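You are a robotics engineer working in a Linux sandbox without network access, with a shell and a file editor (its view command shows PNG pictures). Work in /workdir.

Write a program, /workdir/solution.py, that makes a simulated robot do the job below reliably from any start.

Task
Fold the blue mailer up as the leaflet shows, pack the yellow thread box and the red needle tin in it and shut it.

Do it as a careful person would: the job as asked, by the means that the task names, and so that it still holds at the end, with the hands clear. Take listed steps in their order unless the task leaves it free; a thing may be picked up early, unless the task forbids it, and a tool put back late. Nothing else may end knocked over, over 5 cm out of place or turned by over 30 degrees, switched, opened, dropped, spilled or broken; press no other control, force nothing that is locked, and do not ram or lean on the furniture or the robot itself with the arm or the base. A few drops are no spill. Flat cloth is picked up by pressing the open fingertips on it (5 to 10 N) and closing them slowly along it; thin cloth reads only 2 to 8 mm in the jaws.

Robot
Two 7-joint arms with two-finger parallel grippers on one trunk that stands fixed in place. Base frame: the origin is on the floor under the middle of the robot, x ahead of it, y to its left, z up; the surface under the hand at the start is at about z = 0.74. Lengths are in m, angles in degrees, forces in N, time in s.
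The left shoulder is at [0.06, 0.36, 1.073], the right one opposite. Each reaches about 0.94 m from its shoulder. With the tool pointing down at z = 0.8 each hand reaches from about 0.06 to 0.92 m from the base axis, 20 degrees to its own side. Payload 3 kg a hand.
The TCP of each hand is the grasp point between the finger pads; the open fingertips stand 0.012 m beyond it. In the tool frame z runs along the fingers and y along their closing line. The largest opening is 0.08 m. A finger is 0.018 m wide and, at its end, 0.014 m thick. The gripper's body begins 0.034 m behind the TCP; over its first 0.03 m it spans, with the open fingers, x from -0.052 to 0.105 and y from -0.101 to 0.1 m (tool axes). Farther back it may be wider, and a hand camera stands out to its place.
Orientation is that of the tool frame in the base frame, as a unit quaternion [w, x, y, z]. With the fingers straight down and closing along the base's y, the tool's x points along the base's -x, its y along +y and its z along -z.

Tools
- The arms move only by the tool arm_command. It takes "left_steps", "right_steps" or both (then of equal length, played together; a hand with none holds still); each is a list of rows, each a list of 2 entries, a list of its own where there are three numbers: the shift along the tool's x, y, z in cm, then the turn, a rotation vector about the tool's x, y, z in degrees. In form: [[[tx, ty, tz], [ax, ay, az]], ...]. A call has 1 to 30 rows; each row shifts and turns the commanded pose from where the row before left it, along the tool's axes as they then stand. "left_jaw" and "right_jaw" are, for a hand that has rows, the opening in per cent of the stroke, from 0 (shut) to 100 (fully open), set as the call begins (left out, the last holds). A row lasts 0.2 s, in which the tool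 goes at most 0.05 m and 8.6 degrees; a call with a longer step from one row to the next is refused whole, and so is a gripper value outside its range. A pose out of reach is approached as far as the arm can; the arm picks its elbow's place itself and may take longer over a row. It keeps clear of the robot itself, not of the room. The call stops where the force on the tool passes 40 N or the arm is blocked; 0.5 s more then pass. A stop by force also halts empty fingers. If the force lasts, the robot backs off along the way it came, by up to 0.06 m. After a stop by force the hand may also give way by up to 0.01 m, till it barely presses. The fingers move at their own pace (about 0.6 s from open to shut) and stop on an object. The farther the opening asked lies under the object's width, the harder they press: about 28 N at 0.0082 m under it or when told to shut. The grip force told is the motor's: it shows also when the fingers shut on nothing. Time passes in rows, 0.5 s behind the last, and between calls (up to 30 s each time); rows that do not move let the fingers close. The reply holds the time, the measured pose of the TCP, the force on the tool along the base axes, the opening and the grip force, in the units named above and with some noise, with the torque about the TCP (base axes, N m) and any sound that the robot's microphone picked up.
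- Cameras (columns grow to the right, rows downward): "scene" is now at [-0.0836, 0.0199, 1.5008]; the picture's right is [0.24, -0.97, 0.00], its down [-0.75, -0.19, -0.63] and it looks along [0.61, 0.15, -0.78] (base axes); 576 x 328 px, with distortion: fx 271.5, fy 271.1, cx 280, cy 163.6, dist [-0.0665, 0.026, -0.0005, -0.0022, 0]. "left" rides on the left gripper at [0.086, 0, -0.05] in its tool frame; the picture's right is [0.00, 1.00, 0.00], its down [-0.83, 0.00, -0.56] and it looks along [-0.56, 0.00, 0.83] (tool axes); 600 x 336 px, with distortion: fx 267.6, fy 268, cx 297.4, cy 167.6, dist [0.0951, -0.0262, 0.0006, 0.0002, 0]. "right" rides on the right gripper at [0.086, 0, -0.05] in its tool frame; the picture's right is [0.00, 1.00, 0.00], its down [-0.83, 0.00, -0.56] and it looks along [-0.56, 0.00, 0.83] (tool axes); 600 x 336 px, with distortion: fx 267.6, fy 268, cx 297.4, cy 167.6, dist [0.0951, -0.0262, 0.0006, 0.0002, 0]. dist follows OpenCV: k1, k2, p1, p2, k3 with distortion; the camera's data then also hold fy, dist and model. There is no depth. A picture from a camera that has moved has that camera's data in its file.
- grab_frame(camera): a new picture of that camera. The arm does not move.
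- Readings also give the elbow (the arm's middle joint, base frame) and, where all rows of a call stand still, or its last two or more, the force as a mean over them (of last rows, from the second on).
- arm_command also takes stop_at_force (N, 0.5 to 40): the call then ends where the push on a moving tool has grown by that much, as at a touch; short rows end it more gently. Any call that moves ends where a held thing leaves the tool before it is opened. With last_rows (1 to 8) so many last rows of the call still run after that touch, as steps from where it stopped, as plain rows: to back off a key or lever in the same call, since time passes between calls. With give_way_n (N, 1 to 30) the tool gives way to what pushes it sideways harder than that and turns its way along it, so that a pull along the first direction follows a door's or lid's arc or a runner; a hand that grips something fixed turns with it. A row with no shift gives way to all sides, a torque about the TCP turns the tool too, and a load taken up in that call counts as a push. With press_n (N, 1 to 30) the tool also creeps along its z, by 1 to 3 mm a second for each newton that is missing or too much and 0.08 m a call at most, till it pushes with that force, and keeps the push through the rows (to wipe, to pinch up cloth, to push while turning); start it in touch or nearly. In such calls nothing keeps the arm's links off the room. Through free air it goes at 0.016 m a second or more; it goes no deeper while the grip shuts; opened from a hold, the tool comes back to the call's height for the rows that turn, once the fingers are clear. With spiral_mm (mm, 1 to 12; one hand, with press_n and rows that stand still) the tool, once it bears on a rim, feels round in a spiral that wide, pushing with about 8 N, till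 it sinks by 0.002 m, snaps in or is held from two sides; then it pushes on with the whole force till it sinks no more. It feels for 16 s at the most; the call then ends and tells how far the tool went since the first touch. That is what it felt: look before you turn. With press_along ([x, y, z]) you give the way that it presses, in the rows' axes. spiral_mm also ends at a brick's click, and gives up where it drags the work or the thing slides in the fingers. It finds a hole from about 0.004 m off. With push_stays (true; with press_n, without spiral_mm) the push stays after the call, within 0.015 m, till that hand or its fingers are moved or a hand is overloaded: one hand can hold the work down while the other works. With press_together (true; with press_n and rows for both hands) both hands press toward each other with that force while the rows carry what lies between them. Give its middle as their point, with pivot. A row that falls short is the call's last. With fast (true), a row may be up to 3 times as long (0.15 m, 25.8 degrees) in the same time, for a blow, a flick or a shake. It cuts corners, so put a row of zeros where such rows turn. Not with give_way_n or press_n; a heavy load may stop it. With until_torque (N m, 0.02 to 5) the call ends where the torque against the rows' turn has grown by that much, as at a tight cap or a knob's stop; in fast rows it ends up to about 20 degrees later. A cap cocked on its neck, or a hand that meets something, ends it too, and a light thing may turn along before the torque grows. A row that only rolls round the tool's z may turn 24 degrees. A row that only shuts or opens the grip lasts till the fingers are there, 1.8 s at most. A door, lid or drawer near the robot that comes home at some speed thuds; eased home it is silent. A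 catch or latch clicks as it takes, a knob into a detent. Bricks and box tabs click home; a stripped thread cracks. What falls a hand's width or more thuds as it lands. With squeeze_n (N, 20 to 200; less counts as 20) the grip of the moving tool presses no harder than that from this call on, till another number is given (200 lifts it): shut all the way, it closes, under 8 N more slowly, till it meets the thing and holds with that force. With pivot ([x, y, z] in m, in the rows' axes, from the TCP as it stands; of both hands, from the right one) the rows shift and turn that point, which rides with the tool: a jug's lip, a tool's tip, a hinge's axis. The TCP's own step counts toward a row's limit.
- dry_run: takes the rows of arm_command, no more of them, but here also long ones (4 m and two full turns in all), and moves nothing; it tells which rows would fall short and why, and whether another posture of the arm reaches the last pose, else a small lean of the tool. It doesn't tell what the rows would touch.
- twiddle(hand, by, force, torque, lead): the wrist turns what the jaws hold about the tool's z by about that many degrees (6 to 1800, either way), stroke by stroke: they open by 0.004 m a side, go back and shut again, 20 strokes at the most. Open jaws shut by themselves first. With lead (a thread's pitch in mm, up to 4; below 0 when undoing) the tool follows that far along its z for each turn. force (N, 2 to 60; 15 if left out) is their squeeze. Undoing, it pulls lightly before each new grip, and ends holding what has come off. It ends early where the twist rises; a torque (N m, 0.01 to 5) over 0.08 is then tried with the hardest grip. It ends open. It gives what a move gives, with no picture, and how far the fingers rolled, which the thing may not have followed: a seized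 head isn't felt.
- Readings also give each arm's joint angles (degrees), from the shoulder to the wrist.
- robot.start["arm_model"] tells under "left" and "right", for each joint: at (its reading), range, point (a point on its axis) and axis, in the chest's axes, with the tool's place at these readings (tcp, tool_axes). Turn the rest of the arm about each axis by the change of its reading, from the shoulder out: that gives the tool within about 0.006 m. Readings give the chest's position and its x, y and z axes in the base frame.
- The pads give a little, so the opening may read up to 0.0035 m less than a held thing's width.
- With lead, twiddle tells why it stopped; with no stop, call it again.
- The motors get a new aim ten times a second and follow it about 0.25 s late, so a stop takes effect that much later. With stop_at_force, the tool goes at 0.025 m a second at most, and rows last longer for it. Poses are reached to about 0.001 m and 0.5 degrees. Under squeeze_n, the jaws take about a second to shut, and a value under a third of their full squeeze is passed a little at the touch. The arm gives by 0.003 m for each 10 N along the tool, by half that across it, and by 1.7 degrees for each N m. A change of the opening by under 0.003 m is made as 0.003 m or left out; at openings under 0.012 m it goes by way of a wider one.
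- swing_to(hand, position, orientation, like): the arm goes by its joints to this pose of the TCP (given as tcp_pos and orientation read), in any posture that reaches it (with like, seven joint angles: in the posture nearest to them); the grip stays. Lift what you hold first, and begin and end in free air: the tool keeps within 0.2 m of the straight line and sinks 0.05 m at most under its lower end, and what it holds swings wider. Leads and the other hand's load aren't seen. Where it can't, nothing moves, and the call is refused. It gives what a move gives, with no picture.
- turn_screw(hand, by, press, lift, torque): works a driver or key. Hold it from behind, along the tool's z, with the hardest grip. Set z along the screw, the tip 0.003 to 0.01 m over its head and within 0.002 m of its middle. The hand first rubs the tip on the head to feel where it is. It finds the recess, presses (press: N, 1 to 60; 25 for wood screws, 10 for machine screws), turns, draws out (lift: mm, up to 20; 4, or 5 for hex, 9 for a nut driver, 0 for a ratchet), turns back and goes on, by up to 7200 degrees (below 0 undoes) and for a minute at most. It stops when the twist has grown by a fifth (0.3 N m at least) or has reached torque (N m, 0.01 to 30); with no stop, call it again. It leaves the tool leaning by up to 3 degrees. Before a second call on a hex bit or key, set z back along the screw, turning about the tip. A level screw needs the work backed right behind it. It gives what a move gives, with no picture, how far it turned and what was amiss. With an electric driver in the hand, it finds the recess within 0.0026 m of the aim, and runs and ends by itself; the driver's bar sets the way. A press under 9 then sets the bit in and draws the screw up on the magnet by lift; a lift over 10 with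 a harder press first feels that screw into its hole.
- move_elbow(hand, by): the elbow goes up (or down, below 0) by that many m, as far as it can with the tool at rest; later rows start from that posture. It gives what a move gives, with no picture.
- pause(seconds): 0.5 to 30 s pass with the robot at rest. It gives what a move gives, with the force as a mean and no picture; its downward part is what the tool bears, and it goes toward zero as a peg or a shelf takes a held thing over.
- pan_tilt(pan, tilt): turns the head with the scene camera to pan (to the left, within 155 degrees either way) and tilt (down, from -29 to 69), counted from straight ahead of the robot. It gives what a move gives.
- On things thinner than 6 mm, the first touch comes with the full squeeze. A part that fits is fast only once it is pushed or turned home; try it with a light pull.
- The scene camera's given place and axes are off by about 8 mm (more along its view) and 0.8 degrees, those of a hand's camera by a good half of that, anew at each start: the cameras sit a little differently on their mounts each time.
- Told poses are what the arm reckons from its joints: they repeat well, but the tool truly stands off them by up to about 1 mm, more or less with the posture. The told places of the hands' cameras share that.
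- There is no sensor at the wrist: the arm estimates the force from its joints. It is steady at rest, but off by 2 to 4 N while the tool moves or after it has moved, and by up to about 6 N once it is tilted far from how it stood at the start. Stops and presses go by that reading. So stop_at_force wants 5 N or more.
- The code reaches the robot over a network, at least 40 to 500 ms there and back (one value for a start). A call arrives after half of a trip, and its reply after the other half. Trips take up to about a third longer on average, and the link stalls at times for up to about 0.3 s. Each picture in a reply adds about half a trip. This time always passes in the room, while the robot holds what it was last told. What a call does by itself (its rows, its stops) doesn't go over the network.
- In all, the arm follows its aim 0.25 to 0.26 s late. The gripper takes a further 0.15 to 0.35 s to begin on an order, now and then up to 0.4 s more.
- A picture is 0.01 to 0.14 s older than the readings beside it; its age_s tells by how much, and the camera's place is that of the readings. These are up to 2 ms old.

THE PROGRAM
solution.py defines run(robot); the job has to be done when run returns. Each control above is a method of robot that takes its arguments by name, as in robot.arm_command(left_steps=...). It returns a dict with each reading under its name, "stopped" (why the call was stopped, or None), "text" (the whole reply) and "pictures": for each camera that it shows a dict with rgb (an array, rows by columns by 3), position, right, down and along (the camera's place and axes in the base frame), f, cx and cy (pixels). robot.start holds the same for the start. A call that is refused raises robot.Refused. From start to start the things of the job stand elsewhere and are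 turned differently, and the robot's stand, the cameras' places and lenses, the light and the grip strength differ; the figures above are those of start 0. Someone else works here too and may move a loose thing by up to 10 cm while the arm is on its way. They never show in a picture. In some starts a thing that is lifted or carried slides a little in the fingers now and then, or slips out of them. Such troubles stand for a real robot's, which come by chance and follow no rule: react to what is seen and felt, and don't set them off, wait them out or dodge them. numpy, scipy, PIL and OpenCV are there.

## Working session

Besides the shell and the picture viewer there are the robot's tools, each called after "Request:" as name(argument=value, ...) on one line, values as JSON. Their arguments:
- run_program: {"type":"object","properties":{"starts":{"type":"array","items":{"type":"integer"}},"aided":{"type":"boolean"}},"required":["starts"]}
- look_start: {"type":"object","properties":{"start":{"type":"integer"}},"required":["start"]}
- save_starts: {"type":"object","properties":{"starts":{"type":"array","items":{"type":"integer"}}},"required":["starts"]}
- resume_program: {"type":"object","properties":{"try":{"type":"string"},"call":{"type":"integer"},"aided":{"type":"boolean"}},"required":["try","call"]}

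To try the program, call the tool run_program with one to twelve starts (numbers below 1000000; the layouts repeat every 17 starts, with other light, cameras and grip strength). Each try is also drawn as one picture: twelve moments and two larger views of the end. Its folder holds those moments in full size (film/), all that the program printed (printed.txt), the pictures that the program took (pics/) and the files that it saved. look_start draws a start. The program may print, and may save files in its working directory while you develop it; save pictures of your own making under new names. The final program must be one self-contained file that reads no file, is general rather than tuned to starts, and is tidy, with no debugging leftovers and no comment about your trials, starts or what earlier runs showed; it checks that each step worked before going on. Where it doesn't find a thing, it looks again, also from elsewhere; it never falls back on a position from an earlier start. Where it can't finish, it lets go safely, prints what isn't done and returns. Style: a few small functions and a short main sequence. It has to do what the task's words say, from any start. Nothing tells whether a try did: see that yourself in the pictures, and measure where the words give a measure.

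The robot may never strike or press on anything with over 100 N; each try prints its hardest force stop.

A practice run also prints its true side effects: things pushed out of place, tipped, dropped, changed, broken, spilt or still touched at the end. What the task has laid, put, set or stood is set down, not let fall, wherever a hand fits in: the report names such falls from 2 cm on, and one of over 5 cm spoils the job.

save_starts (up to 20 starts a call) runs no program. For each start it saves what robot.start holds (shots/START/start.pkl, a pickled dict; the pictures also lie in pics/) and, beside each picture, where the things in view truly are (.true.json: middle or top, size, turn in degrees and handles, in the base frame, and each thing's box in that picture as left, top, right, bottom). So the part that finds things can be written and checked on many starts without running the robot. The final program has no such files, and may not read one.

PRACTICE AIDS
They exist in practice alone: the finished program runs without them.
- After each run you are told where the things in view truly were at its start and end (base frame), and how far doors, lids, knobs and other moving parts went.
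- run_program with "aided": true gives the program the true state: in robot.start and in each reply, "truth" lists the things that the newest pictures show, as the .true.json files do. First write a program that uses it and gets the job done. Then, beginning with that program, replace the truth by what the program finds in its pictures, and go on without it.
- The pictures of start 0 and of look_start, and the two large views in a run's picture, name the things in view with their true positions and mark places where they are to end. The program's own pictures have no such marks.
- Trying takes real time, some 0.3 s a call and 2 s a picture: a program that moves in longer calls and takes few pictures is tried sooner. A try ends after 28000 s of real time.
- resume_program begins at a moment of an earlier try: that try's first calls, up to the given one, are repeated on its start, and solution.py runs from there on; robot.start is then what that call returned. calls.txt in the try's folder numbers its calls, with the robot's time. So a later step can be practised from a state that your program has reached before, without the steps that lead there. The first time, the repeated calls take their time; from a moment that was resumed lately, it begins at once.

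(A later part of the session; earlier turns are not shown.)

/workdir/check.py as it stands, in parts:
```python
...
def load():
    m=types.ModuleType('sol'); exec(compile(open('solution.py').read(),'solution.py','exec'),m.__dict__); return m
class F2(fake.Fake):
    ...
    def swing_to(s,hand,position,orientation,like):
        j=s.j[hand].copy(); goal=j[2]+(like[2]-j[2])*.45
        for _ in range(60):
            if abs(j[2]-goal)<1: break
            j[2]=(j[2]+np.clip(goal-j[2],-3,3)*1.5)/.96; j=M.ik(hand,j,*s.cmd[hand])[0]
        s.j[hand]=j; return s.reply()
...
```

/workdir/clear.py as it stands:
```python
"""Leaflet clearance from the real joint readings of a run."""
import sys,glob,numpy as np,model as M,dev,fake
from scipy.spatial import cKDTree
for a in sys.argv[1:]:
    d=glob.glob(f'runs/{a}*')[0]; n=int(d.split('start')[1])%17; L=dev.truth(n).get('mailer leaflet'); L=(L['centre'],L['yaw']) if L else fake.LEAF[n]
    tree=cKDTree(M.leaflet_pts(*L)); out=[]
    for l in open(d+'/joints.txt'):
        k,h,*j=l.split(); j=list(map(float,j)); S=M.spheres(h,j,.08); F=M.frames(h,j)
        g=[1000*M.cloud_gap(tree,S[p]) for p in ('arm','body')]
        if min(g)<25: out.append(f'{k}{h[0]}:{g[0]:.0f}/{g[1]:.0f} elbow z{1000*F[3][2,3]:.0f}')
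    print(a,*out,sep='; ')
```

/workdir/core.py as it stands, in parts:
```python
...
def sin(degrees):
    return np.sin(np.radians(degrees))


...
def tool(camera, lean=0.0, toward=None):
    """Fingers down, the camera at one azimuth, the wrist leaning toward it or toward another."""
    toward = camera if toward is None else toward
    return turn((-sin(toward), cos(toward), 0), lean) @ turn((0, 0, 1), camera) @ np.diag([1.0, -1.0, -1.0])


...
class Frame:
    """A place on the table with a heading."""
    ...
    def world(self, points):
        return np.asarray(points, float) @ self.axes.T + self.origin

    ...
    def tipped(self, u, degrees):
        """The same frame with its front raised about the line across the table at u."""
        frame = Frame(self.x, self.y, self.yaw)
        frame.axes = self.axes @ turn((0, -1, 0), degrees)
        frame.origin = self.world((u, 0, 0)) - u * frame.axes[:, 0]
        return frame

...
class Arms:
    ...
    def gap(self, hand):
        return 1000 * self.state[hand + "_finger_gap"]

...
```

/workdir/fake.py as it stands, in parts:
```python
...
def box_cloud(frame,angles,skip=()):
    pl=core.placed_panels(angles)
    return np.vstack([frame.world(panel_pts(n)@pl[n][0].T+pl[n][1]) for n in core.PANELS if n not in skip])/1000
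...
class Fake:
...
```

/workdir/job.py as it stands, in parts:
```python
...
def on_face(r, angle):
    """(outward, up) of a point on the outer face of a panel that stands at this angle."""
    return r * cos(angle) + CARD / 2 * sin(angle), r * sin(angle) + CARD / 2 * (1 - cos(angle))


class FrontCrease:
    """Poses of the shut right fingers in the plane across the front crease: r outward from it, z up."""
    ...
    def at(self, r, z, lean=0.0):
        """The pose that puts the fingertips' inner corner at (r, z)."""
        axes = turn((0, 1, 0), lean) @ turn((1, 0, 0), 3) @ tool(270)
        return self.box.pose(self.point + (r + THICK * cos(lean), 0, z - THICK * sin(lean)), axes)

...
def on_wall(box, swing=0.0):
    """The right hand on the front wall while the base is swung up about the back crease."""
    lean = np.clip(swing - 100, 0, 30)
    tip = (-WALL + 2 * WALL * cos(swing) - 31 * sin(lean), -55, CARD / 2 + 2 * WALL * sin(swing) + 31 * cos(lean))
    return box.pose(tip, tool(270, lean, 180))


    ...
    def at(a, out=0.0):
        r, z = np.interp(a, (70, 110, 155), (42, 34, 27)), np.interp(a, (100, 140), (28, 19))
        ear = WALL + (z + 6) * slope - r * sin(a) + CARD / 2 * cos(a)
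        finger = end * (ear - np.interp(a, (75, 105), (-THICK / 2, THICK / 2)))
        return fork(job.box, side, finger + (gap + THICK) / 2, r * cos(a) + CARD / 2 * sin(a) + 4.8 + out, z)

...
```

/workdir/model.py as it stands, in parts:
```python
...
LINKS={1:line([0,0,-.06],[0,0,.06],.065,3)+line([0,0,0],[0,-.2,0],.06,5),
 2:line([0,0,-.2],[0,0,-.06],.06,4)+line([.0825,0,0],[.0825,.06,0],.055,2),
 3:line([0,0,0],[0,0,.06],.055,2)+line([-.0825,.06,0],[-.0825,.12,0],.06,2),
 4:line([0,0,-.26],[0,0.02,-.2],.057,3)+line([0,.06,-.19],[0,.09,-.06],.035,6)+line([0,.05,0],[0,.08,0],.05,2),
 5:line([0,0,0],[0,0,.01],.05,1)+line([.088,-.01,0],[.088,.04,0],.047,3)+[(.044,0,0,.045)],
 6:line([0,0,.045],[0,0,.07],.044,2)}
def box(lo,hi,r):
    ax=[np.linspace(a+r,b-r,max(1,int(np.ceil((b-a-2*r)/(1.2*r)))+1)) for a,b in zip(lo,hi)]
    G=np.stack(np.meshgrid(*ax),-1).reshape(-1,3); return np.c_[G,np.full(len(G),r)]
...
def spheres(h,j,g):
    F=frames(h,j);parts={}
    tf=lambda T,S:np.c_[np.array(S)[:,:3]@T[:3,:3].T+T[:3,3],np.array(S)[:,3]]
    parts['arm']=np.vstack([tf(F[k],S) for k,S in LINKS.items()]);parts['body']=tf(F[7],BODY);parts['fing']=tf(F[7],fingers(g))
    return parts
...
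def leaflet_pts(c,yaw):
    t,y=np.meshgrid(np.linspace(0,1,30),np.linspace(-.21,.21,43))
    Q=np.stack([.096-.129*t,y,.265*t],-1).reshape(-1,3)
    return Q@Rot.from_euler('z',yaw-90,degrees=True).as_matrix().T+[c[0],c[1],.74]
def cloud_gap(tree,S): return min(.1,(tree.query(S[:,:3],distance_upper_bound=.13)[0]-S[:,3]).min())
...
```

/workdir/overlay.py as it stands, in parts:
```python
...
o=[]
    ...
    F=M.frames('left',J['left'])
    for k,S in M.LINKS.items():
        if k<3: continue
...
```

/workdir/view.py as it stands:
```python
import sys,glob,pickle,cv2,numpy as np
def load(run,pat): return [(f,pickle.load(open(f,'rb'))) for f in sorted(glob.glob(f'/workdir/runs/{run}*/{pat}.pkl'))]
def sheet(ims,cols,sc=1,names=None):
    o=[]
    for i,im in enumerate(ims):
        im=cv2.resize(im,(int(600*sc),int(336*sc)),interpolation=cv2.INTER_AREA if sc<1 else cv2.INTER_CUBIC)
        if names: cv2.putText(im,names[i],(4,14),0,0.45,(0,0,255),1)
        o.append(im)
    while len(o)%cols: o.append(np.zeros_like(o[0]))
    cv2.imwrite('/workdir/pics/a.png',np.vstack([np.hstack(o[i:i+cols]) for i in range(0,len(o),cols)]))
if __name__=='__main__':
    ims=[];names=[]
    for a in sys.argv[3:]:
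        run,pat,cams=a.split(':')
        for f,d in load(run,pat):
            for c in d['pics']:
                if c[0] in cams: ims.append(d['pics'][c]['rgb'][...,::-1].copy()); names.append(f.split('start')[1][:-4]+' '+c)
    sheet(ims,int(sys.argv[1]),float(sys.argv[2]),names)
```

View /workdir/pics/a.png

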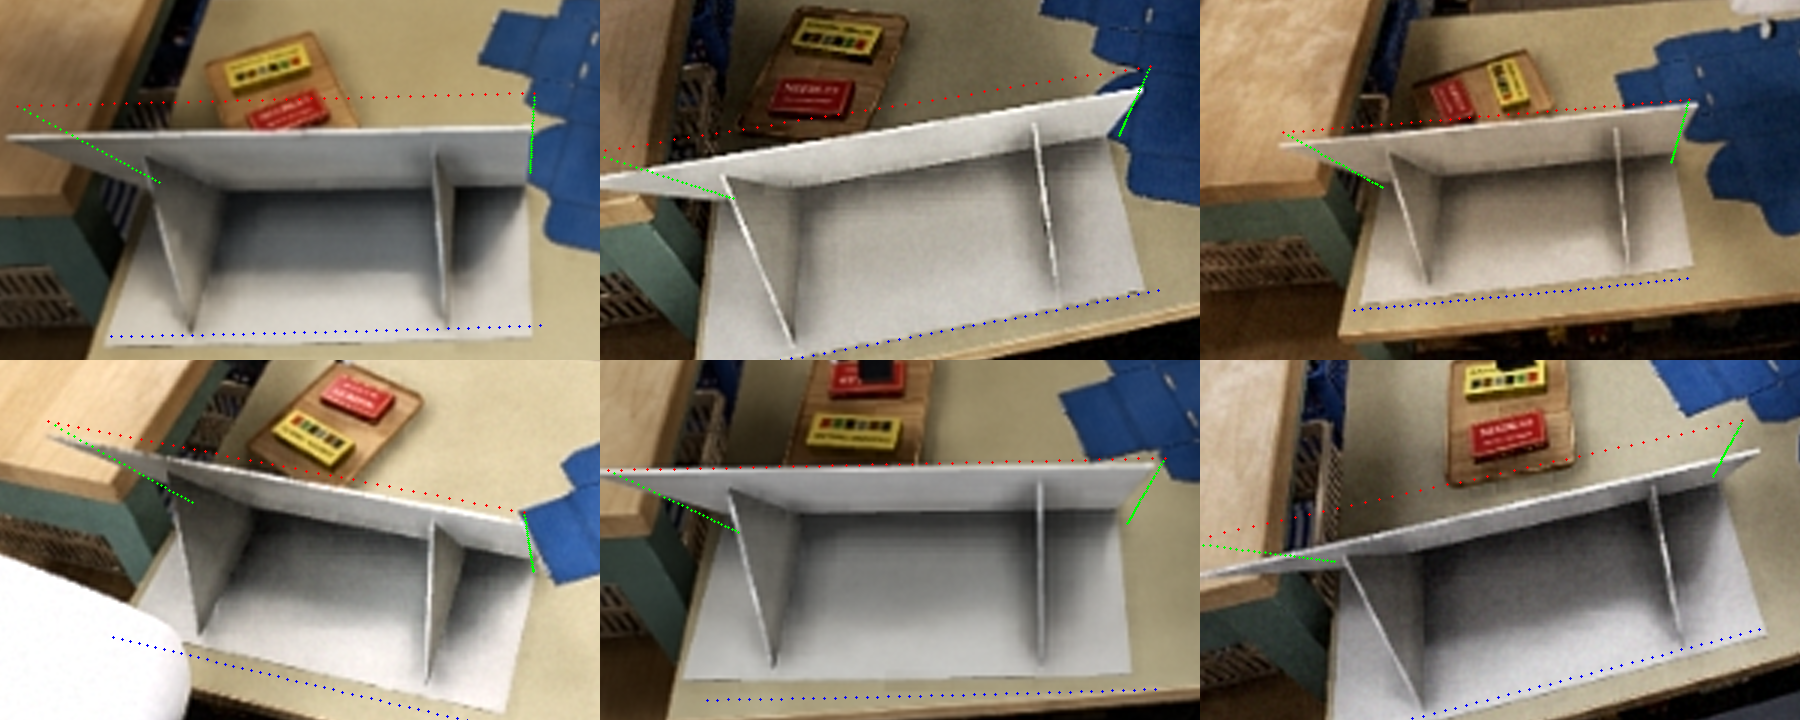

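```bash
cd /workdir; python - <<'E'
s=open('model.py').read()
s=s.replace("    parts['arm']=np.vstack([tf(F[k],S) for k,S in LINKS.items()])","    parts['arm']=np.vstack([tf(F[k],S) for k,S in (LINKS if h=='right' else MIRRORED).items()])")
s=s.replace("def box(lo,hi,r):","MIRRORED={k:np.array(S)*([1,1,-1,1] if k%2 else [1,-1,1,1]) for k,S in LINKS.items()}\ndef box(lo,hi,r):")
s=s.replace(".096-.129*t",".096-.142*t")
open('model.py','w').write(s)
s=open('overlay.py').read()
s=s.replace("M.LINKS.items()","M.MIRRORED.items()")
open('overlay.py','w').write(s)
E
python overlay.py >/dev/null; python - <<'E'
import numpy as np, model as M, fake, re
f=fake.Fake(13)
for l in open('runs/070_start13/printed.txt'):
    m=re.match(r'(.*?) (\d+\.\d) \[(.*?)\]',l)
    if m:
        j=np.array(eval(m[3])); S=M.spheres('left',j,.08); o=[]
        for p in ('arm','body'):
            d=f.leaf.query(S[p][:,:3])[0]-S[p][:,3]; o.append((round(1000*d.min()),int(d.argmin())))
        print(m[1],o)
E
for r in 066_start13 066_start12 066_start4 066_start7 065_start13; do python clear.py $r | cut -c1-900; done; python j3scan.py
```

```text
hover [(28, 28), (66, 496)]
swing 24 [(25, 28), (66, 496)]
swing 24 [(23, 28), (65, 496)]
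low [(-11, 26), (37, 496)]
away [(266, 2), (228, 11)]
lid [(5, 28), (48, 496)]
swing 24 [(6, 28), (48, 496)]
flap [(98, 28), (87, 11)]
swing 24 [(103, 28), (87, 11)]
back [(147, 20), (140, 11)]
swing 47 [(147, 20), (140, 11)]
swing 47 [(147, 20), (140, 11)]
back low [(99, 15), (97, 11)]
swing 0 [(127, 19), (97, 11)]
066_start13; 12l:-6/49 elbow z1184
066_start12; 49l:3/37 elbow z1179; 53l:1/34 elbow z1174; 54l:1/35 elbow z1173; 55l:1/35 elbow z1173; 57l:-3/25 elbow z1216; 70l:53/24 elbow z1222; 74l:50/22 elbow z1218; 75l:49/21 elbow z1217; 76l:50/22 elbow z1217; 77l:49/21 elbow z1217; 79l:51/23 elbow z1216; 82l:50/21 elbow z1216; 127l:58/18 elbow z1300
066_start4; 37l:12/54 elbow z1148; 41l:10/52 elbow z1143; 42l:9/52 elbow z1142; 43l:9/52 elbow z1142; 45l:-5/41 elbow z1188
066_start7; 12l:14/98 elbow z1126; 16l:12/96 elbow z1123; 17l:11/97 elbow z1120; 18l:11/97 elbow z1120; 19l:11/98 elbow z1120; 20l:11/98 elbow z1120; 21l:11/97 elbow z1120; 22l:11/97 elbow z1120; 24l:11/97 elbow z1120; 26l:11/97 elbow z1120; 28l:11/97 elbow z1120; 30l:11/97 elbow z1120; 31l:11/98 elbow z1120; 32l:24/100 elbow z1147
065_start13; 18l:-19/54 elbow z1148; 19l:-17/56 elbow z1144; 20l:-17/56 elbow z1142; 21l:-16/57 elbow z1142; 22l:-16/57 elbow z1142; 23l:-18/56 elbow z1142; 24l:-17/56 elbow z1143; 25l:-16/56 elbow z1143; 27l:-16/57 elbow z1142; 29l:-17/56 elbow z1142; 31l:-17/56 elbow z1142; 33l:-17/56 elbow z1142; 34l:-17/56 elbow z1142; 35l:-18/56 elbow z1168; 37l:-30/18 elbow z1222
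raw 0 0:13(l41) 9:9(l35) 19:10(l30) 29:13(l28) 39:15(l27) 49:15(l27) 59:13(l28)
raw 4 0:29(l31) 9:36(l31) 19:32(l29) 29:16(l26) 39:-1(l22) 49:-14(l17) 59:-30(l11)
raw 7 0:14(l32) 9:18(l31) 19:23(l29) 29:28(l26) 39:31(l23) 49:22(l19) 59:9(l13)
raw 10 0:-20(l30) 9:-15(l29) 19:-11(l27) 29:-7(l25) 39:-18(l21) 49:-37(l17) 59:-52(l12)
raw 12 0:27(l40) 9:22(l40) 19:16(l38) 29:10(l34) 39:9(l29) 49:-3(l23) 59:-33(l17)
raw 13 0:-31(l36) 9:-28(l35) 19:-27(l33) 29:-27(l30) 39:-25(l26) 49:-22(l21) 59:-38(l15)
lid 0 0:65(l42) 9:56(l39) 18:31(l40) 29:29(l46) 39:36(l42) 49:40(l34) 59:41(l25)
lid 4 0:9(l37) 9:7(l36) 19:3(l34) 29:4(l31) 39:7(l27) 49:4(l21) 59:-12(l15)
lid 7 0:52(l37) 9:49(l36) 19:45(l34) 29:47(l31) 39:51(l27) 49:47(l21) 59:32(l15)
lid 10 0:15(l36) 9:13(l36) 19:10(l34) 29:10(l30) 39:14(l26) 49:-6(l21) 59:-25(l15)
lid 12 0:17(l42) 9:2(l42) 19:-6(l39) 29:-12(l36) 39:-14(l31) 49:-11(l25) 59:-28(l18)
lid 13 0:-11(l37) 9:-14(l36) 19:-19(l34) 29:-18(l31) 39:-20(l26) 49:-18(l21) 59:-39(l15)
flap 0 0:37(l51) 9:37(l50) 19:37(l47) 29:37(l44) 39:37(l48) 49:37(l42) 59:37(l29)
flap 4 0:37(l50) 9:37(l50) 19:37(l48) 29:37(l44) 39:37(l38) 49:37(l31) 59:37(l22)
flap 7 0:37(l53) 9:37(l50) 19:37(l47) 29:37(l48) 39:37(l42) 49:37(l34) 59:37(l24)
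flap 10 0:44(l50) 9:44(l49) 19:44(l47) 29:44(l44) 39:44(l38) 49:44(l30) 59:44(l21)
flap 12 0:13(l53) 9:13(l52) 19:13(l50) 29:13(l47) 39:13(l41) 49:13(l33) 59:13(l23)
flap 13 0:12(l49) 9:12(l49) 19:12(l47) 29:12(l43) 39:12(l37) 49:12(l30) 59:12(l21)
front 0 0:100(l58) 9:100(l57) 19:100(l53) 29:100(l51) 39:100(l47) 49:100(l39) 59:56(l28)
front 4 0:100(l36) 9:100(l36) 19:66(l35) 29:51(l32) 39:33(l28) 49:14(l22) 59:-3(l16)
front 7 0:100(l44) 9:100(l43) 19:100(l42) 29:100(l38) 39:100(l33) 49:75(l27) 59:58(l19)
front 10 0:100(l35) 9:70(l35) 19:57(l34) 29:41(l31) 39:22(l27) 49:0(l21) 59:-17(l16)
front 12 0:83(l42) 9:83(l41) 19:83(l40) 29:72(l37) 39:44(l32) 49:12(l26) 59:-23(l19)
front 13 0:55(l35) 9:59(l35) 19:56(l33) 29:35(l30) 39:11(l26) 49:-15(l21) 59:-40(l16)
```

View /workdir/pics/a.png

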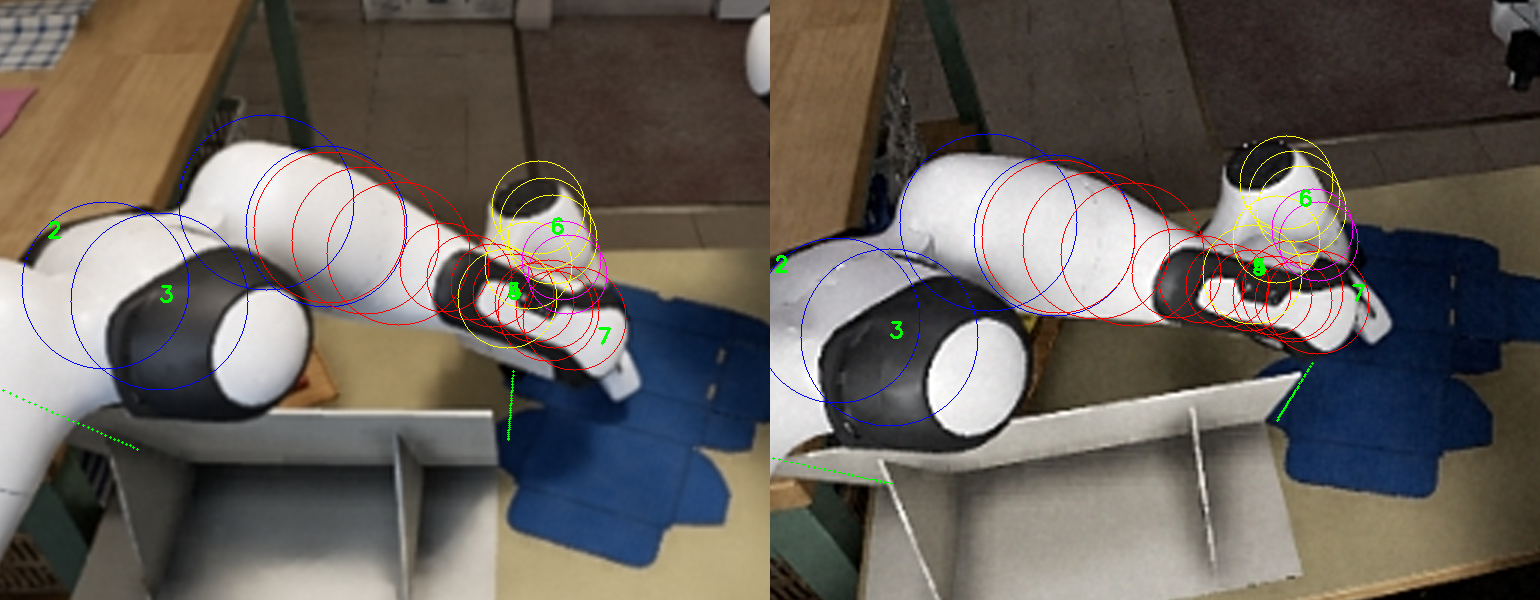

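```bash
cd /workdir; cat > holdscan.py <<'E'
import numpy as np, model as M, fake, dev, check, itertools, sys
from multiprocessing import Pool
m=check.load()
FK={n:fake.Fake(n) for n in (0,2,3,4,5,6,7,8,10,11,12,13,14,15,16)}
def solve(h,pose,g,j=None):
    tip,A=pose; p=(tip-12*A[:,2])/1000
    j=np.array([30,47,g,90,0,30,0.] if h=='left' else [5,50,g,80,0,50,-110.]) if j is None else j.copy()
    for _ in range(14):
        j[2]=g/.96; j,e=M.ik(h,j,p,A,6)
        if e<3e-4 and abs(j[2]-g)<2: break
    return j,e
def cloud(h,j,g):
    S=M.spheres(h,j,g); return np.vstack([S['arm'],S['body'],S['fing'][::6]])
def Lf(n): return m.Frame(1000*FK[n].L[0][0],1000*FK[n].L[0][1])
def raw(n):
    ml=FK[n].T['blue mailer']; L=Lf(n); b=m.Frame(1000*ml['centre'][0],1000*ml['centre'][1],(ml['yaw']-90+70)%360-70)
    return b if L.x+215<b.x<692 and abs(b.y-L.y+380)<38 else m.Frame(min(678,L.x+280),L.y-380,b.yaw)
def rate(n,lefts,rights):
    leaf=[];j4=[];hs=[];j=None;lim=[]
    for k,pose in enumerate(lefts):
        j,e=solve('left',pose,12,j); C=cloud('left',j,.08); leaf.append(1000*M.cloud_gap(FK[n].leaf,C)); j4.append(j[3]-e*3000); lim.append(np.minimum(j-M.LO,M.HI-j).min())
        if k==0: C0=C
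    for R in rights: hs.append(1000*M.gap(C0,R))
    return min(leaf),min(j4),min(hs)
E
cat > s1.py <<'E'
from holdscan import *
import functools
for n in FK: b=raw(n); print(n,round(b.x-Lf(n).x),round(b.y-Lf(n).y),round(b.x),round(b.y),round(b.yaw),end='; ')
print()
class J: pass
@functools.lru_cache(None)
def rights(n,v):
    job=J(); job.arms=None; job.box=raw(n); c=m.FrontCrease(job,v); o=[]; j=None
    for pose,g in ((c.at(*m.on_face(50,122)),0),(c.at(10,66),0),(m.on_wall(job.box),.08)):
        j,e=solve('right',pose,0,j); o.append(cloud('right',j,g))
    return o
def one(a):
    u,v,cam,lean,to,kick=a
    R=np.array([rate(n,[raw(n).pose((u,v,z),m.tool(cam,lean,to)) for z in (5,60)],rights(n,kick)) for n in NS])
    return a,R.min(0),[NS[i] for i in R.argmin(0)]
NS=(0,4,7,10,12,13,5,3)
if __name__=='__main__':
    C=[(-45,50,135,20,135,-45)]+[(u,v,cam,lean,to,v-100) for u,v in ((-45,50),(-45,70),(-30,70),(-30,125),(-10,135)) for cam in (135,120) for lean,to in ((20,120),(20,100),(15,100),(12,135),(24,100),(20,80))]
    with Pool(2) as p:
        for a,r,w in p.map(one,C): print(a,r.round(),w)
E
time python s1.py
```

```text
0 240 -395 584 -115 33; 2 311 -395 650 -157 27; 3 283 -412 666 -219 -4; 4 265 -399 637 -314 -21; 5 317 -408 690 -123 -18; 6 308 -396 630 -211 1; 7 306 -404 628 -319 13; 8 261 -400 589 -159 -5; 10 262 -402 637 -321 15; 11 323 -387 659 -204 -3; 12 234 -380 678 -202 -17; 13 248 -367 687 -242 7; 14 287 -394 654 -115 6; 15 261 -376 602 -197 9; 16 285 -380 606 -151 -17; 
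(-45, 50, 135, 20, 135, -45) [-24.  58.  15.] [13, 10, 13]
(-45, 50, 135, 20, 120, -50) [-11.  58.  16.] [13, 4, 0]
(-45, 50, 135, 20, 100, -50) [-1. 47.  7.] [4, 4, 7]
(-45, 50, 135, 15, 100, -50) [-24.  38. -11.] [4, 4, 0]
(-45, 50, 135, 12, 135, -50) [ -5.  43. -18.] [10, 10, 13]
(-45, 50, 135, 24, 100, -50) [10. 51. 17.] [4, 4, 5]
(-45, 50, 135, 20, 80, -50) [-23.   3.  -5.] [4, 4, 10]
(-45, 50, 120, 20, 120, -50) [-11.  58.  16.] [13, 4, 0]
(-45, 50, 120, 20, 100, -50) [-0. 47.  7.] [4, 4, 7]
(-45, 50, 120, 15, 100, -50) [-24.  38. -11.] [4, 4, 0]
(-45, 50, 120, 12, 135, -50) [ -5.  43. -18.] [10, 10, 13]
(-45, 50, 120, 24, 100, -50) [10. 51. 17.] [4, 4, 5]
(-45, 50, 120, 20, 80, -50) [-39.   5.  -5.] [4, 4, 10]
(-45, 70, 135, 20, 120, -30) [-14.  62.  18.] [13, 4, 0]
(-45, 70, 135, 20, 100, -30) [12. 53. 13.] [0, 4, 10]
(-45, 70, 135, 15, 100, -30) [ 5. 47. -8.] [4, 4, 10]
(-45, 70, 135, 12, 135, -30) [ -3.  54. -15.] [13, 4, 13]
(-45, 70, 135, 24, 100, -30) [ 3. 56. 15.] [0, 4, 5]
(-45, 70, 135, 20, 80, -30) [-42.  23.   3.] [4, 4, 5]
(-45, 70, 120, 20, 120, -30) [-14.  62.  19.] [13, 4, 0]
(-45, 70, 120, 20, 100, -30) [12. 53. 13.] [0, 4, 10]
(-45, 70, 120, 15, 100, -30) [ 5. 47. -8.] [4, 4, 10]
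(-45, 70, 120, 12, 135, -30) [ -3.  54. -15.] [13, 4, 13]
(-45, 70, 120, 24, 100, -30) [-1. 56. 15.] [0, 4, 5]
(-45, 70, 120, 20, 80, -30) [-44.  21.   3.] [4, 4, 10]
(-30, 70, 135, 20, 120, -30) [-2. 54. 10.] [13, 4, 0]
(-30, 70, 135, 20, 100, -30) [-18.  40.   7.] [4, 4, 10]
(-30, 70, 135, 15, 100, -30) [-41.  23. -15.] [4, 4, 10]
(-30, 70, 135, 12, 135, -30) [ -8.  43. -24.] [4, 4, 0]
(-30, 70, 135, 24, 100, -30) [-4. 46.  9.] [4, 4, 5]
(-30, 70, 135, 20, 80, -30) [-22. -14.  -2.] [4, 4, 5]
(-30, 70, 120, 20, 120, -30) [-2. 54. 10.] [13, 4, 0]
(-30, 70, 120, 20, 100, -30) [-17.  39.   7.] [4, 4, 10]
(-30, 70, 120, 15, 100, -30) [-46.  22. -15.] [4, 4, 10]
(-30, 70, 120, 12, 135, -30) [-10.  43. -24.] [4, 4, 0]
(-30, 70, 120, 24, 100, -30) [-3. 46.  9.] [4, 4, 5]
(-30, 70, 120, 20, 80, -30) [-13. -18.  -3.] [4, 4, 5]
(-30, 125, 135, 20, 120, 25) [-29.  65.  10.] [0, 4, 10]
(-30, 125, 135, 20, 100, 25) [-29.  56.   4.] [0, 4, 5]
(-30, 125, 135, 15, 100, 25) [-12.  51. -12.] [0, 4, 10]
(-30, 125, 135, 12, 135, 25) [-25.  59. -25.] [0, 4, 0]
(-30, 125, 135, 24, 100, 25) [-42.  58.   7.] [0, 4, 5]
(-30, 125, 135, 20, 80, 25) [-23.  33.  -3.] [4, 4, 5]
(-30, 125, 120, 20, 120, 25) [-31.  65.  10.] [0, 4, 10]
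(-30, 125, 120, 20, 100, 25) [-26.  56.   4.] [0, 4, 5]
(-30, 125, 120, 15, 100, 25) [-17.  51. -12.] [0, 4, 10]
(-30, 125, 120, 12, 135, 25) [-26.  59. -25.] [0, 4, 0]
(-30, 125, 120, 24, 100, 25) [-40.  58.   7.] [0, 4, 5]
(-30, 125, 120, 20, 80, 25) [-23.  33.  -3.] [4, 4, 5]
(-10, 135, 135, 20, 120, 35) [-33.  56.   3.] [0, 4, 10]
(-10, 135, 135, 20, 100, 35) [-20.  43.  -3.] [0, 4, 5]
(-10, 135, 135, 15, 100, 35) [-27.  32. -14.] [4, 4, 10]
(-10, 135, 135, 12, 135, 35) [-28.  48. -36.] [0, 4, 10]
(-10, 135, 135, 24, 100, 35) [-32.  47.   3.] [0, 4, 5]
(-10, 135, 135, 20, 80, 35) [ -9. -12.  -6.] [4, 4, 12]
(-10, 135, 120, 20, 120, 35) [-31.  56.   3.] [0, 4, 10]
(-10, 135, 120, 20, 100, 35) [-24.  43.  -3.] [0, 4, 5]
(-10, 135, 120, 15, 100, 35) [-27.  32. -14.] [4, 4, 10]
(-10, 135, 120, 12, 135, 35) [-27.  48. -36.] [0, 4, 10]
(-10, 135, 120, 24, 100, 35) [-32.  47.   3.] [0, 4, 5]
(-10, 135, 120, 20, 80, 35) [-12. -18.  -7.] [0, 4, 12]
real	0m3.576s
user	0m4.915s
sys	0m1.609s
```

```bash
cd /workdir; cat > s1.py <<'E'
from holdscan import *
import functools
class J: pass
@functools.lru_cache(None)
def rights(n,v):
    job=J(); job.arms=None; job.box=raw(n); c=m.FrontCrease(job,v); o=[]; j=None
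    for pose,g in ((c.at(*m.on_face(50,122)),0),(c.at(10,66),0),(m.on_wall(job.box),.08)):
        j,e=solve('right',pose,0,j); o.append(cloud('right',j,g))
    return o
def hold(n,box,u,v,cam,lean,K,z):
    tip=box.world((u,v,z)); to=np.degrees(np.arccos(np.clip((Lf(n).x+K-tip[0])/(220*m.sin(lean)),-.7,.3)))
    return tip,m.tool(cam+box.yaw,lean,to)
def one(a):
    u,v,cam,lean,K,kick=a
    R=np.array([rate(n,[hold(n,raw(n),u,v,cam,lean,K,z) for z in (5,60)],rights(n,kick)) for n in NS])
    return a,R
NS=(0,4,7,10,12,13,5,3,8,15)
if __name__=='__main__':
    C=[(u,v,cam,lean,K,-45) for u,v in ((-45,50),(-45,65)) for cam in (135,) for lean in (20,24,28) for K in (165,180,195,210)]
    with Pool(2) as p:
        for a,R in p.map(one,C): print(a,'leaf',R[:,0].round().astype(int),'j4',R[:,1].min().round(),'hands',R[:,2].round().astype(int))
E
time python s1.py
```

```text
(-45, 50, 135, 20, 165, -45) leaf [54 21 37 14 14  3 82 37 16 13] j4 61.0 hands [-13  15  17  12  32  15  35  18  24  17]
(-45, 50, 135, 20, 180, -45) leaf [68 21 37 28 32 19 82 37 35 37] j4 59.0 hands [-20  15  17   4  39  12  35  18  29  16]
(-45, 50, 135, 20, 195, -45) leaf [100  27  37  23  44  28  82  44  53  53] j4 56.0 hands [-28  19  17  -3  45   9  35  20  34  14]
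(-45, 50, 135, 20, 210, -45) leaf [100  34  46   7  50  32  82  60  64  57] j4 51.0 hands [-29  26  12 -11  32   5  35  24  37  11]
(-45, 50, 135, 24, 165, -45) leaf [54  9 25 15 18  6 72 25 16 18] j4 65.0 hands [ 1 30 31 23 51 28 47 34 42 31]
(-45, 50, 135, 24, 180, -45) leaf [68 10 25 28 37 23 72 26 30 35] j4 63.0 hands [-5 31 31 17 56 26 47 34 47 30]
(-45, 50, 135, 24, 195, -45) leaf [79 25 31 28 45 29 72 46 46 48] j4 60.0 hands [-11  38  29  11  44  24  47  38  51  28]
(-45, 50, 135, 24, 210, -45) leaf [100  41  45  18  51  34  72  64  60  52] j4 56.0 hands [-14  43  24   4  32  21  47  40  41  26]
(-45, 50, 135, 28, 165, -45) leaf [55 -2 15 16 20 12 58 13  9 13] j4 68.0 hands [16 45 46 35 59 42 50 50 60 46]
(-45, 50, 135, 28, 180, -45) leaf [71  8 15 30 38 23 58 30 22 36] j4 66.0 hands [ 4 50 45 30 54 40 50 52 63 44]
(-45, 50, 135, 28, 195, -45) leaf [79 25 27 33 46 30 58 52 40 44] j4 63.0 hands [-6 55 41 25 38 38 50 54 64 43]
(-45, 50, 135, 28, 210, -45) leaf [98 45 46 25 52 35 58 64 56 48] j4 59.0 hands [-12  59  36  19  30  35  50  55  35  33]
(-45, 65, 135, 20, 165, -45) leaf [50 24 34 16 12  6 83 36  8  7] j4 66.0 hands [-3 26 27 22 43 27 48 30 37 29]
(-45, 65, 135, 20, 180, -45) leaf [64 24 34 32 31 23 83 36 27 30] j4 65.0 hands [-10  26  27  15  51  25  48  30  42  29]
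(-45, 65, 135, 20, 195, -45) leaf [73 26 34 41 47 31 83 42 46 43] j4 62.0 hands [-16  27  27   9  56  22  48  32  47  27]
(-45, 65, 135, 20, 210, -45) leaf [73 41 48 29 53 37 83 59 57 48] j4 58.0 hands [-16  36  22   1  42  19  48  37  51  25]
(-45, 65, 135, 24, 165, -45) leaf [51 13 23 16 12  8 69 23  9 11] j4 70.0 hands [12 41 41 33 62 41 61 46 55 44]
(-45, 65, 135, 24, 180, -45) leaf [64 13 23 33 34 22 69 23 23 33] j4 69.0 hands [ 5 41 41 28 68 39 61 46 60 43]
(-45, 65, 135, 24, 195, -45) leaf [75 24 30 43 47 27 69 45 44 39] j4 66.0 hands [-1 47 39 23 52 37 61 51 64 42]
(-45, 65, 135, 24, 210, -45) leaf [75 40 47 37 54 33 69 65 53 44] j4 62.0 hands [-1 54 35 17 41 34 61 53 48 39]
(-45, 65, 135, 28, 165, -45) leaf [56 -1  9 18 15 11 55 10  2 10] j4 72.0 hands [15 55 55 46 73 55 64 61 72 58]
(-45, 65, 135, 28, 180, -45) leaf [66  3 11 35 37 19 55 28 15 31] j4 71.0 hands [ 2 59 54 41 62 53 64 64 76 57]
(-45, 65, 135, 28, 195, -45) leaf [75 18 25 43 49 24 55 46 38 35] j4 69.0 hands [-5 65 51 36 46 51 64 67 74 55]
(-45, 65, 135, 28, 210, -45) leaf [77 40 46 42 55 30 55 62 49 40] j4 65.0 hands [-6 70 47 31 38 48 64 68 44 34]
real	0m1.920s
user	0m2.704s
sys	0m0.753s
```

```bash
cd /workdir; cat > s2.py <<'E'
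from holdscan import *
import functools, s1
def hold(n,box,u,v,cam,lean,K,z,lo,by=(0,0,0)):
    tip=box.world((u,v,z)); to=max(box.yaw+lo,np.degrees(np.arccos(np.clip((Lf(n).x+K-tip[0])/(220*m.sin(lean)),-.7,.7))))
    return tip+box.axes@by,m.tool(cam+box.yaw,lean,to)
def flip(n): L=Lf(n); return m.Frame(max(745,L.x+350),L.y-390)
@functools.lru_cache(None)
def rights(n):
    o=[];j=None
    for a in (0,40,70,90,108):
        j,e=solve('right',m.on_wall(flip(n),a),0,j); o.append(cloud('right',j,0))
    return o
def one(a):
    kind,u,v,cam,lean,K,lo=a
    if kind=='raw': R=[rate(n,[hold(n,raw(n),u,v,cam,lean,K,z,lo) for z in (5,60)],s1.rights(n,-45)) for n in NS]
    else: R=[rate(n,[hold(n,flip(n),u,v,cam,lean,K,3,lo,by) for by in ((0,0,0),(0,0,60),(-10,25,45))],rights(n)) for n in NS]
    return a,np.array(R)
NS=(0,4,7,10,12,13,5,3,8,15,2)
if __name__=='__main__':
    C=[('raw',-45,62,135,24,K,lo) for K in (200,) for lo in (70,80,90)]+[('lid',-170,v,cam,lean,K,lo) for v in (60,) for cam in (120,90) for lean in (20,24) for K in (170,185,200) for lo in (80,)]+[('lid',-155,60,120,24,K,80) for K in (185,200)]
    with Pool(2) as p:
        for a,R in p.map(one,C): print(a,'leaf',R[:,0].round().astype(int),'j4',R[:,1].min().round(),'hands',R[:,2].round().astype(int))
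E
time python s2.py
```

```text
('raw', -45, 62, 135, 24, 200, 70) leaf [31 29 35 40 49 31 70 50 48 42 59] j4 64.0 hands [17 48 35 18 46 33 58 49 62 38 28]
('raw', -45, 62, 135, 24, 200, 80) leaf [16 29 35 42 49 31 70 50 48 42 59] j4 65.0 hands [23 48 35 21 46 33 58 49 62 38 28]
('raw', -45, 62, 135, 24, 200, 90) leaf [ 9 29 35 32 49 25 70 50 48 40 59] j4 68.0 hands [27 48 35 26 46 36 58 49 62 39 28]
('lid', -170, 60, 120, 20, 170, 80) leaf [24 11 35 21 31 14 32 31 25 19 19] j4 71.0 hands [76 61 49 61 76 72 94 84 70 60 69]
('lid', -170, 60, 120, 20, 185, 80) leaf [37 28 35 38 43 26 43 47 25 23 21] j4 67.0 hands [82 67 49 68 69 64 73 80 70 63 71]
('lid', -170, 60, 120, 20, 200, 80) leaf [59 46 35 52 46 28 52 52 33 42 42] j4 64.0 hands [93 73 49 71 63 60 53 65 75 74 83]
('lid', -170, 60, 120, 24, 170, 80) leaf [13  8 20 17 35 19 24 31 12  4  6] j4 73.0 hands [90 79 63 79 80 88 99 96 83 74 83]
('lid', -170, 60, 120, 24, 185, 80) leaf [35 29 20 38 39 27 38 43 13 21 22] j4 70.0 hands [102  85  63  85  69  78  67  74  84  84  92]
('lid', -170, 60, 120, 24, 200, 80) leaf [56 49 26 52 43 30 47 48 32 44 44] j4 66.0 hands [ 98  89  69  87  62  70  47  61  95  93 102]
('lid', -170, 60, 90, 20, 170, 80) leaf [19 11 35 21 32 14 26 29 22 19 16] j4 71.0 hands [76 60 49 61 76 72 94 84 70 60 69]
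('lid', -170, 60, 90, 20, 185, 80) leaf [28 28 35 38 44 26 43 49 22 22 19] j4 67.0 hands [82 67 49 68 69 64 82 81 70 63 71]
('lid', -170, 60, 90, 20, 200, 80) leaf [54 46 35 52 47 28 58 66 28 40 39] j4 64.0 hands [93 73 49 71 63 60 59 65 75 74 83]
('lid', -170, 60, 90, 24, 170, 80) leaf [ 5  7 20 17 35 19 20 27  6  5 -1] j4 73.0 hands [ 90  79  63  79  81  88 104  99  83  74  83]
('lid', -170, 60, 90, 24, 185, 80) leaf [24 29 20 38 44 27 37 45  6 14 11] j4 70.0 hands [102  85  63  85  68  78  83  78  84  84  92]
('lid', -170, 60, 90, 24, 200, 80) leaf [49 49 26 52 48 30 54 60 24 39 37] j4 66.0 hands [103  89  69  87  62  70  55  63  95  93 101]
('lid', -155, 60, 120, 24, 185, 80) leaf [27 20 32 31 40 22 37 44 24 16 17] j4 68.0 hands [91 80 62 81 76 81 88 89 84 74 83]
('lid', -155, 60, 120, 24, 200, 80) leaf [49 41 32 49 46 27 52 56 24 34 34] j4 64.0 hands [104  88  62  87  66  74  60  70  84  85  93]
real	0m2.031s
user	0m2.966s
sys	0m0.781s
```

```bash
cd /workdir; cat > s2.py <<'E'
from holdscan import *
import functools, s1
from scipy.spatial import cKDTree
def hold(n,box,u,v,lean,K,z,lo,by=(0,0,0)):
    tip=box.world((u,v,z)); to=np.clip(np.degrees(np.arccos(np.clip((Lf(n).x+K-tip[0])/(220*m.sin(lean)),-1,1))),box.yaw+lo,135)
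    return tip+box.axes@by,m.tool(to,lean)
def flip(n): L=Lf(n); return m.Frame(max(745,L.x+350),L.y-390)
@functools.lru_cache(None)
def rights(n):
    o=[];j=None
    for a in (0,40,70,90,108):
        j,e=solve('right',m.on_wall(flip(n),a),0,j); o.append(cloud('right',j,0))
    return o
def boxgap(n,pose,kind):
    j,e=solve('left',pose,12); S=M.spheres('left',j,.08); C=np.vstack([S['arm'],S['body']])
    if kind=='raw': P=np.vstack([fake.box_cloud(raw(n),{'front':a}) for a in (90,122)])
    else: P=fake.box_cloud(flip(n).tipped(-61.5,108),{'back':108,'front':12})
    return 1000*M.cloud_gap(cKDTree(P),C)
def one(a):
    kind,u,v,lean,K,lo=a; R=[]
    for n in NS:
        if kind=='raw': P=[hold(n,raw(n),u,v,lean,K,z,lo) for z in (5,60)]; r=rate(n,P,s1.rights(n,-45))
        else: P=[hold(n,flip(n),u,v,lean,K,3,lo,by) for by in ((0,0,0),(0,0,60),(-10,25,45))]; r=rate(n,P,rights(n))
        R.append((*r,boxgap(n,P[0],kind),np.degrees(np.arctan2(P[0][1][1,0],P[0][1][0,0]))))
    return a,np.array(R)
NS=(0,4,7,10,12,13,5,3,8,15,2)
if __name__=='__main__':
    print('old lid box gap',boxgap(4,flip(4).pose((-170,60,3),m.tool(120,20)),'lid'),'old raw',boxgap(4,raw(4).pose((-45,50,3),m.tool(135,20)),'raw'))
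    C=[('raw',u,62,24,K,lo) for u in (-45,-52) for K in (190,200,) for lo in (75,90)]+[('lid',u,v,lean,K,lo) for u in (-170,-185) for v in (50,) for lean in (20,) for K in (185,200) for lo in (80,95)]
    with Pool(2) as p:
        for a,R in p.map(one,C): print(a,'leaf',R[:,0].round().astype(int),'j4',R[:,1].min().round(),'hands',R[:,2].min().round(),'box',R[:,3].round().astype(int),'az',R[:,4].round().astype(int))
E
time python s2.py
```

```text
old lid box gap -4.850730192450442 old raw 10.794561360684224
('raw', -45, 62, 24, 190, 75) leaf [18 19 26 40 44 32 72 39 33 42 44] j4 66.0 hands 20.0 box [-6 17  0 -6  1 -6 17  9 -1 -6 -7] az [108 128 131  98 102  94 135 126 111 101 126]
('raw', -45, 62, 24, 190, 90) leaf [ 7 19 26 31 44 30 72 39 33 42 44] j4 68.0 hands 26.0 box [-6 17  0 -6  1 -6 17  9 -1 -6 -7] az [123 128 131 105 102  97 135 126 111 101 126]
('raw', -45, 62, 24, 200, 75) leaf [18 30 35 39 49 36 72 50 47 56 54] j4 64.0 hands 18.0 box [-6 22 -6 -6 -3 -5 17  3 -7 -7 -6] az [108 120 123  92  96  87 135 118 104  94 119]
('raw', -45, 62, 24, 200, 90) leaf [ 7 30 35 31 49 30 72 50 47 46 54] j4 68.0 hands 26.0 box [-6 22 -6 -6 -3 -6 17  3 -7 -6 -6] az [123 120 123 105  96  97 135 118 104  99 119]
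('raw', -52, 62, 24, 190, 75) leaf [15 20 26 40 47 34 65 40 35 45 46] j4 66.0 hands 21.0 box [-6 18  1 -6  3 -5 17 10  0 -5 -7] az [108 123 125  94  98  89 135 121 106  96 121]
('raw', -52, 62, 24, 190, 90) leaf [ 5 20 26 26 47 28 65 40 35 40 46] j4 69.0 hands 29.0 box [-7 18  1 -7  3 -7 17 10  0 -7 -7] az [123 123 125 105  98  97 135 121 106  99 121]
('raw', -52, 62, 24, 200, 75) leaf [15 30 37 43 52 37 65 56 49 60 57] j4 65.0 hands 19.0 box [-6 23 -5 -6 -2 -6 17  5 -5 -6 -5] az [108 116 118  90  92  83 135 113  99  90 114]
('raw', -52, 62, 24, 200, 90) leaf [ 5 30 37 26 52 28 65 56 49 40 52] j4 69.0 hands 29.0 box [-7 23 -5 -7 -2 -7 17  5 -5 -7 -7] az [123 116 118 105  92  97 135 113  99  99 117]
('lid', -170, 50, 20, 185, 80) leaf [41 28 36 38 41 21 45 53 29 28 25] j4 64.0 hands 42.0 box [  4 -17  14 -16 -15 -15 -16 -17  14   8  11] az [128 104 135 101  86  86 103  95 135 131 133]
('lid', -170, 50, 20, 185, 95) leaf [41 28 36 38 34 15 45 53 29 28 25] j4 67.0 hands 42.0 box [  4 -17  14 -16 -16 -16 -16 -17  14   8  11] az [128 104 135 101  95  95 103  95 135 131 133]
('lid', -170, 50, 20, 200, 80) leaf [62 44 36 47 44 23 60 67 37 46 47] j4 61.0 hands 42.0 box [-11 -17  13 -16 -14 -14 -16 -14   6  -8  -6] az [114  92 135  90  80  80  92  84 129 117 119]
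('lid', -170, 50, 20, 200, 95) leaf [62 41 36 46 34 15 55 53 37 46 47] j4 67.0 hands 42.0 box [-11 -16  13 -16 -16 -16 -16 -16   6  -8  -6] az [114  95 135  95  95  95  95  95 129 117 119]
('lid', -185, 50, 20, 185, 80) leaf [49 34 25 44 43 24 47 54 23 34 36] j4 66.0 hands 44.0 box [  2 -14  27 -13 -17 -17 -14 -15  19   5   7] az [114  92 135  90  80  80  92  84 129 117 119]
('lid', -185, 50, 20, 185, 95) leaf [49 30 25 37 26  6 42 41 23 34 36] j4 71.0 hands 44.0 box [  2 -13  27 -13 -13 -13 -13 -13  19   5   7] az [114  95 135  95  95  95  95  95 129 117 119]
('lid', -185, 50, 20, 200, 80) leaf [64 50 38 50 43 24 61 58 48 56 56] j4 66.0 hands 46.0 box [-10 -16   9 -17 -17 -17 -17 -17   3  -8  -7] az [102  81 120  80  80  80  80  80 115 105 106]
('lid', -185, 50, 20, 200, 95) leaf [64 30 38 37 26  6 42 41 48 56 56] j4 71.0 hands 51.0 box [-10 -13   9 -13 -13 -13 -13 -13   3  -8  -7] az [102  95 120  95  95  95  95  95 115 105 106]
real	0m2.896s
user	0m4.638s
sys	0m0.808s
```

```bash
cd /workdir; cat > s3.py <<'E'
from holdscan import *
class J: pass
def one(a):
    n,yaw=a; L=Lf(n); out=[]
    for dy in (-350,-380,-410):
        row=[]
        for dx in (245,265,285,305):
            b=m.Frame(L.x+dx,L.y+dy,yaw); best=[]
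            job=J(); job.arms=None; job.box=b; c=m.FrontCrease(job,-45)
            rj=solve('right',c.at(70,0),0); R=[cloud('right',solve('right',p,0)[0],g) for p,g in ((c.at(*m.on_face(50,122)),0),(m.on_wall(b),.08))]
            for az,lean in ((112,20),(112,26),(125,22)):
                r=rate(n,[b.pose((-55,62,z),m.tool(az,lean)) for z in (5,50)],R); best.append('%3d%s'%(r[0],'!' if r[1]<45 else 'h' if r[2]<8 else ' '))
            row.append(''.join(best)+'R%d'%(rj[0][3]-3000*rj[1]))
        out.append(f'  dy{dy} '+' | '.join(row))
    return a,out
if __name__=='__main__':
    with Pool(2) as p:
        for a,o in p.map(one,[(13,7),(13,25),(12,-17),(10,15),(10,30),(4,-21),(7,13),(0,33)]): print(a,Lf(a[0]).x,Lf(a[0]).y); print('\n'.join(o))
E
time python s3.py
```

```text
(13, 7) 439.0 125.0
  dy-350 -16 -32 -38 R51 |   0 -14 -21 R23 |  18   4  -3 R-43 |  29  23  12 R-126
  dy-380 -12 -22 -29 R54 |   1  -6 -17 R31 |  14   6  -4 R-35 |  16  14   6 R-119
  dy-410 -14 -22 -30 R55 |  -3 -10 -20 R36 |   0   0 -10 R-30 | -19!  0 -10!R-113
(13, 25) 439.0 125.0
  dy-350 -30 -43 -33 R40 | -25 -39 -31 R-6 | -11 -28 -28 R-104 |   0 -16 -13 R-154
  dy-380 -31 -29 -31 R46 | -25 -33 -30 R5 | -16 -29 -26 R-59 |  -7 -17 -18 R-141
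  dy-410 -26 -23 -19 R49 | -30 -28 -25 R15 | -26 -30 -31 R-50 | -40!-28 -41!R-131
(12, -17) 444.0 178.0
  dy-350  52  47  35 R65 |  61  61  52 R54 |  64  65  56 R33 |  52  58  60 R-36
  dy-380  50  50  39 R66 |  53  53  45 R56 |  53  57  48 R39 |  28  37  44 R-12
  dy-410  41  42  33 R67 |  43  44  36 R57 |  28  37  39 R41 |  -3! 10  18 R-7
(10, 15) 375.0 81.0
  dy-350 -22 -38 -31 R80 |  -5 -22 -16 R73 |  12  -6  -1 R65 |  30  10  13 R53
  dy-380 -12 -34 -26 R81 |   2 -18 -10 R74 |  18   0   2 R66 |  32  16  15 R55
  dy-410  -7 -23 -21 R82 |   5  -9 -10 R74 |  16   2   1 R66 |  -1  15   5 R56
(10, 30) 375.0 81.0
  dy-350 -31 -44 -36 R79 | -15 -30 -23 R72 |   0 -17  -8 R63 |  13  -3   3 R51
  dy-380 -22 -35 -29 R81 | -11 -25 -18 R73 |   0 -14  -8 R65 |  12  -3   2 R53
  dy-410 -23 -31 -30 R82 | -12 -25 -21 R74 |  -4 -14 -13 R66 | -27! -5 -26!R55
(4, -21) 372.0 85.0
  dy-350  50  46  29 R95 |  65  61  47 R89 |  69  77  66 R83 |  51  58  62 R75
  dy-380  55  59  30 R94 |  61  67  48 R89 |  42  50  54 R82 |  18  30  34 R75
  dy-410  50  54  37 R94 |  29  40  43 R88 |   2  18  22 R81 | -50!-13! -5 R74
(7, 13) 322.0 85.0
  dy-350 -24 -41 -28 R97 |  -8 -25 -15 R91 |   7  -9  -1 R85 |  23   6  12 R78
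  dy-380 -20 -38 -29 R98 |  -4 -23 -15 R92 |  13  -8   0 R86 |  30   8  14 R79
  dy-410  -8 -26 -19 R98 |   6 -11  -7 R92 |  21   3   5 R86 |  35  18  19 R79
(0, 33) 344.0 280.0
  dy-350 -10 -11 -10 R67 |  -4 -10 -10 R58 |   9   0   6 R44 |  16  15   7 R2
  dy-380  -2   8  -3 R72 |  11   8   8 R64 |  21  16  10 R53 |  31  30  18 R34
  dy-410  18  24   9 R77 |  25  26  15 R69 |  35  35  25 R60 |  47  37  36 R47
real	0m2.070s
user	0m2.938s
sys	0m0.647s
```

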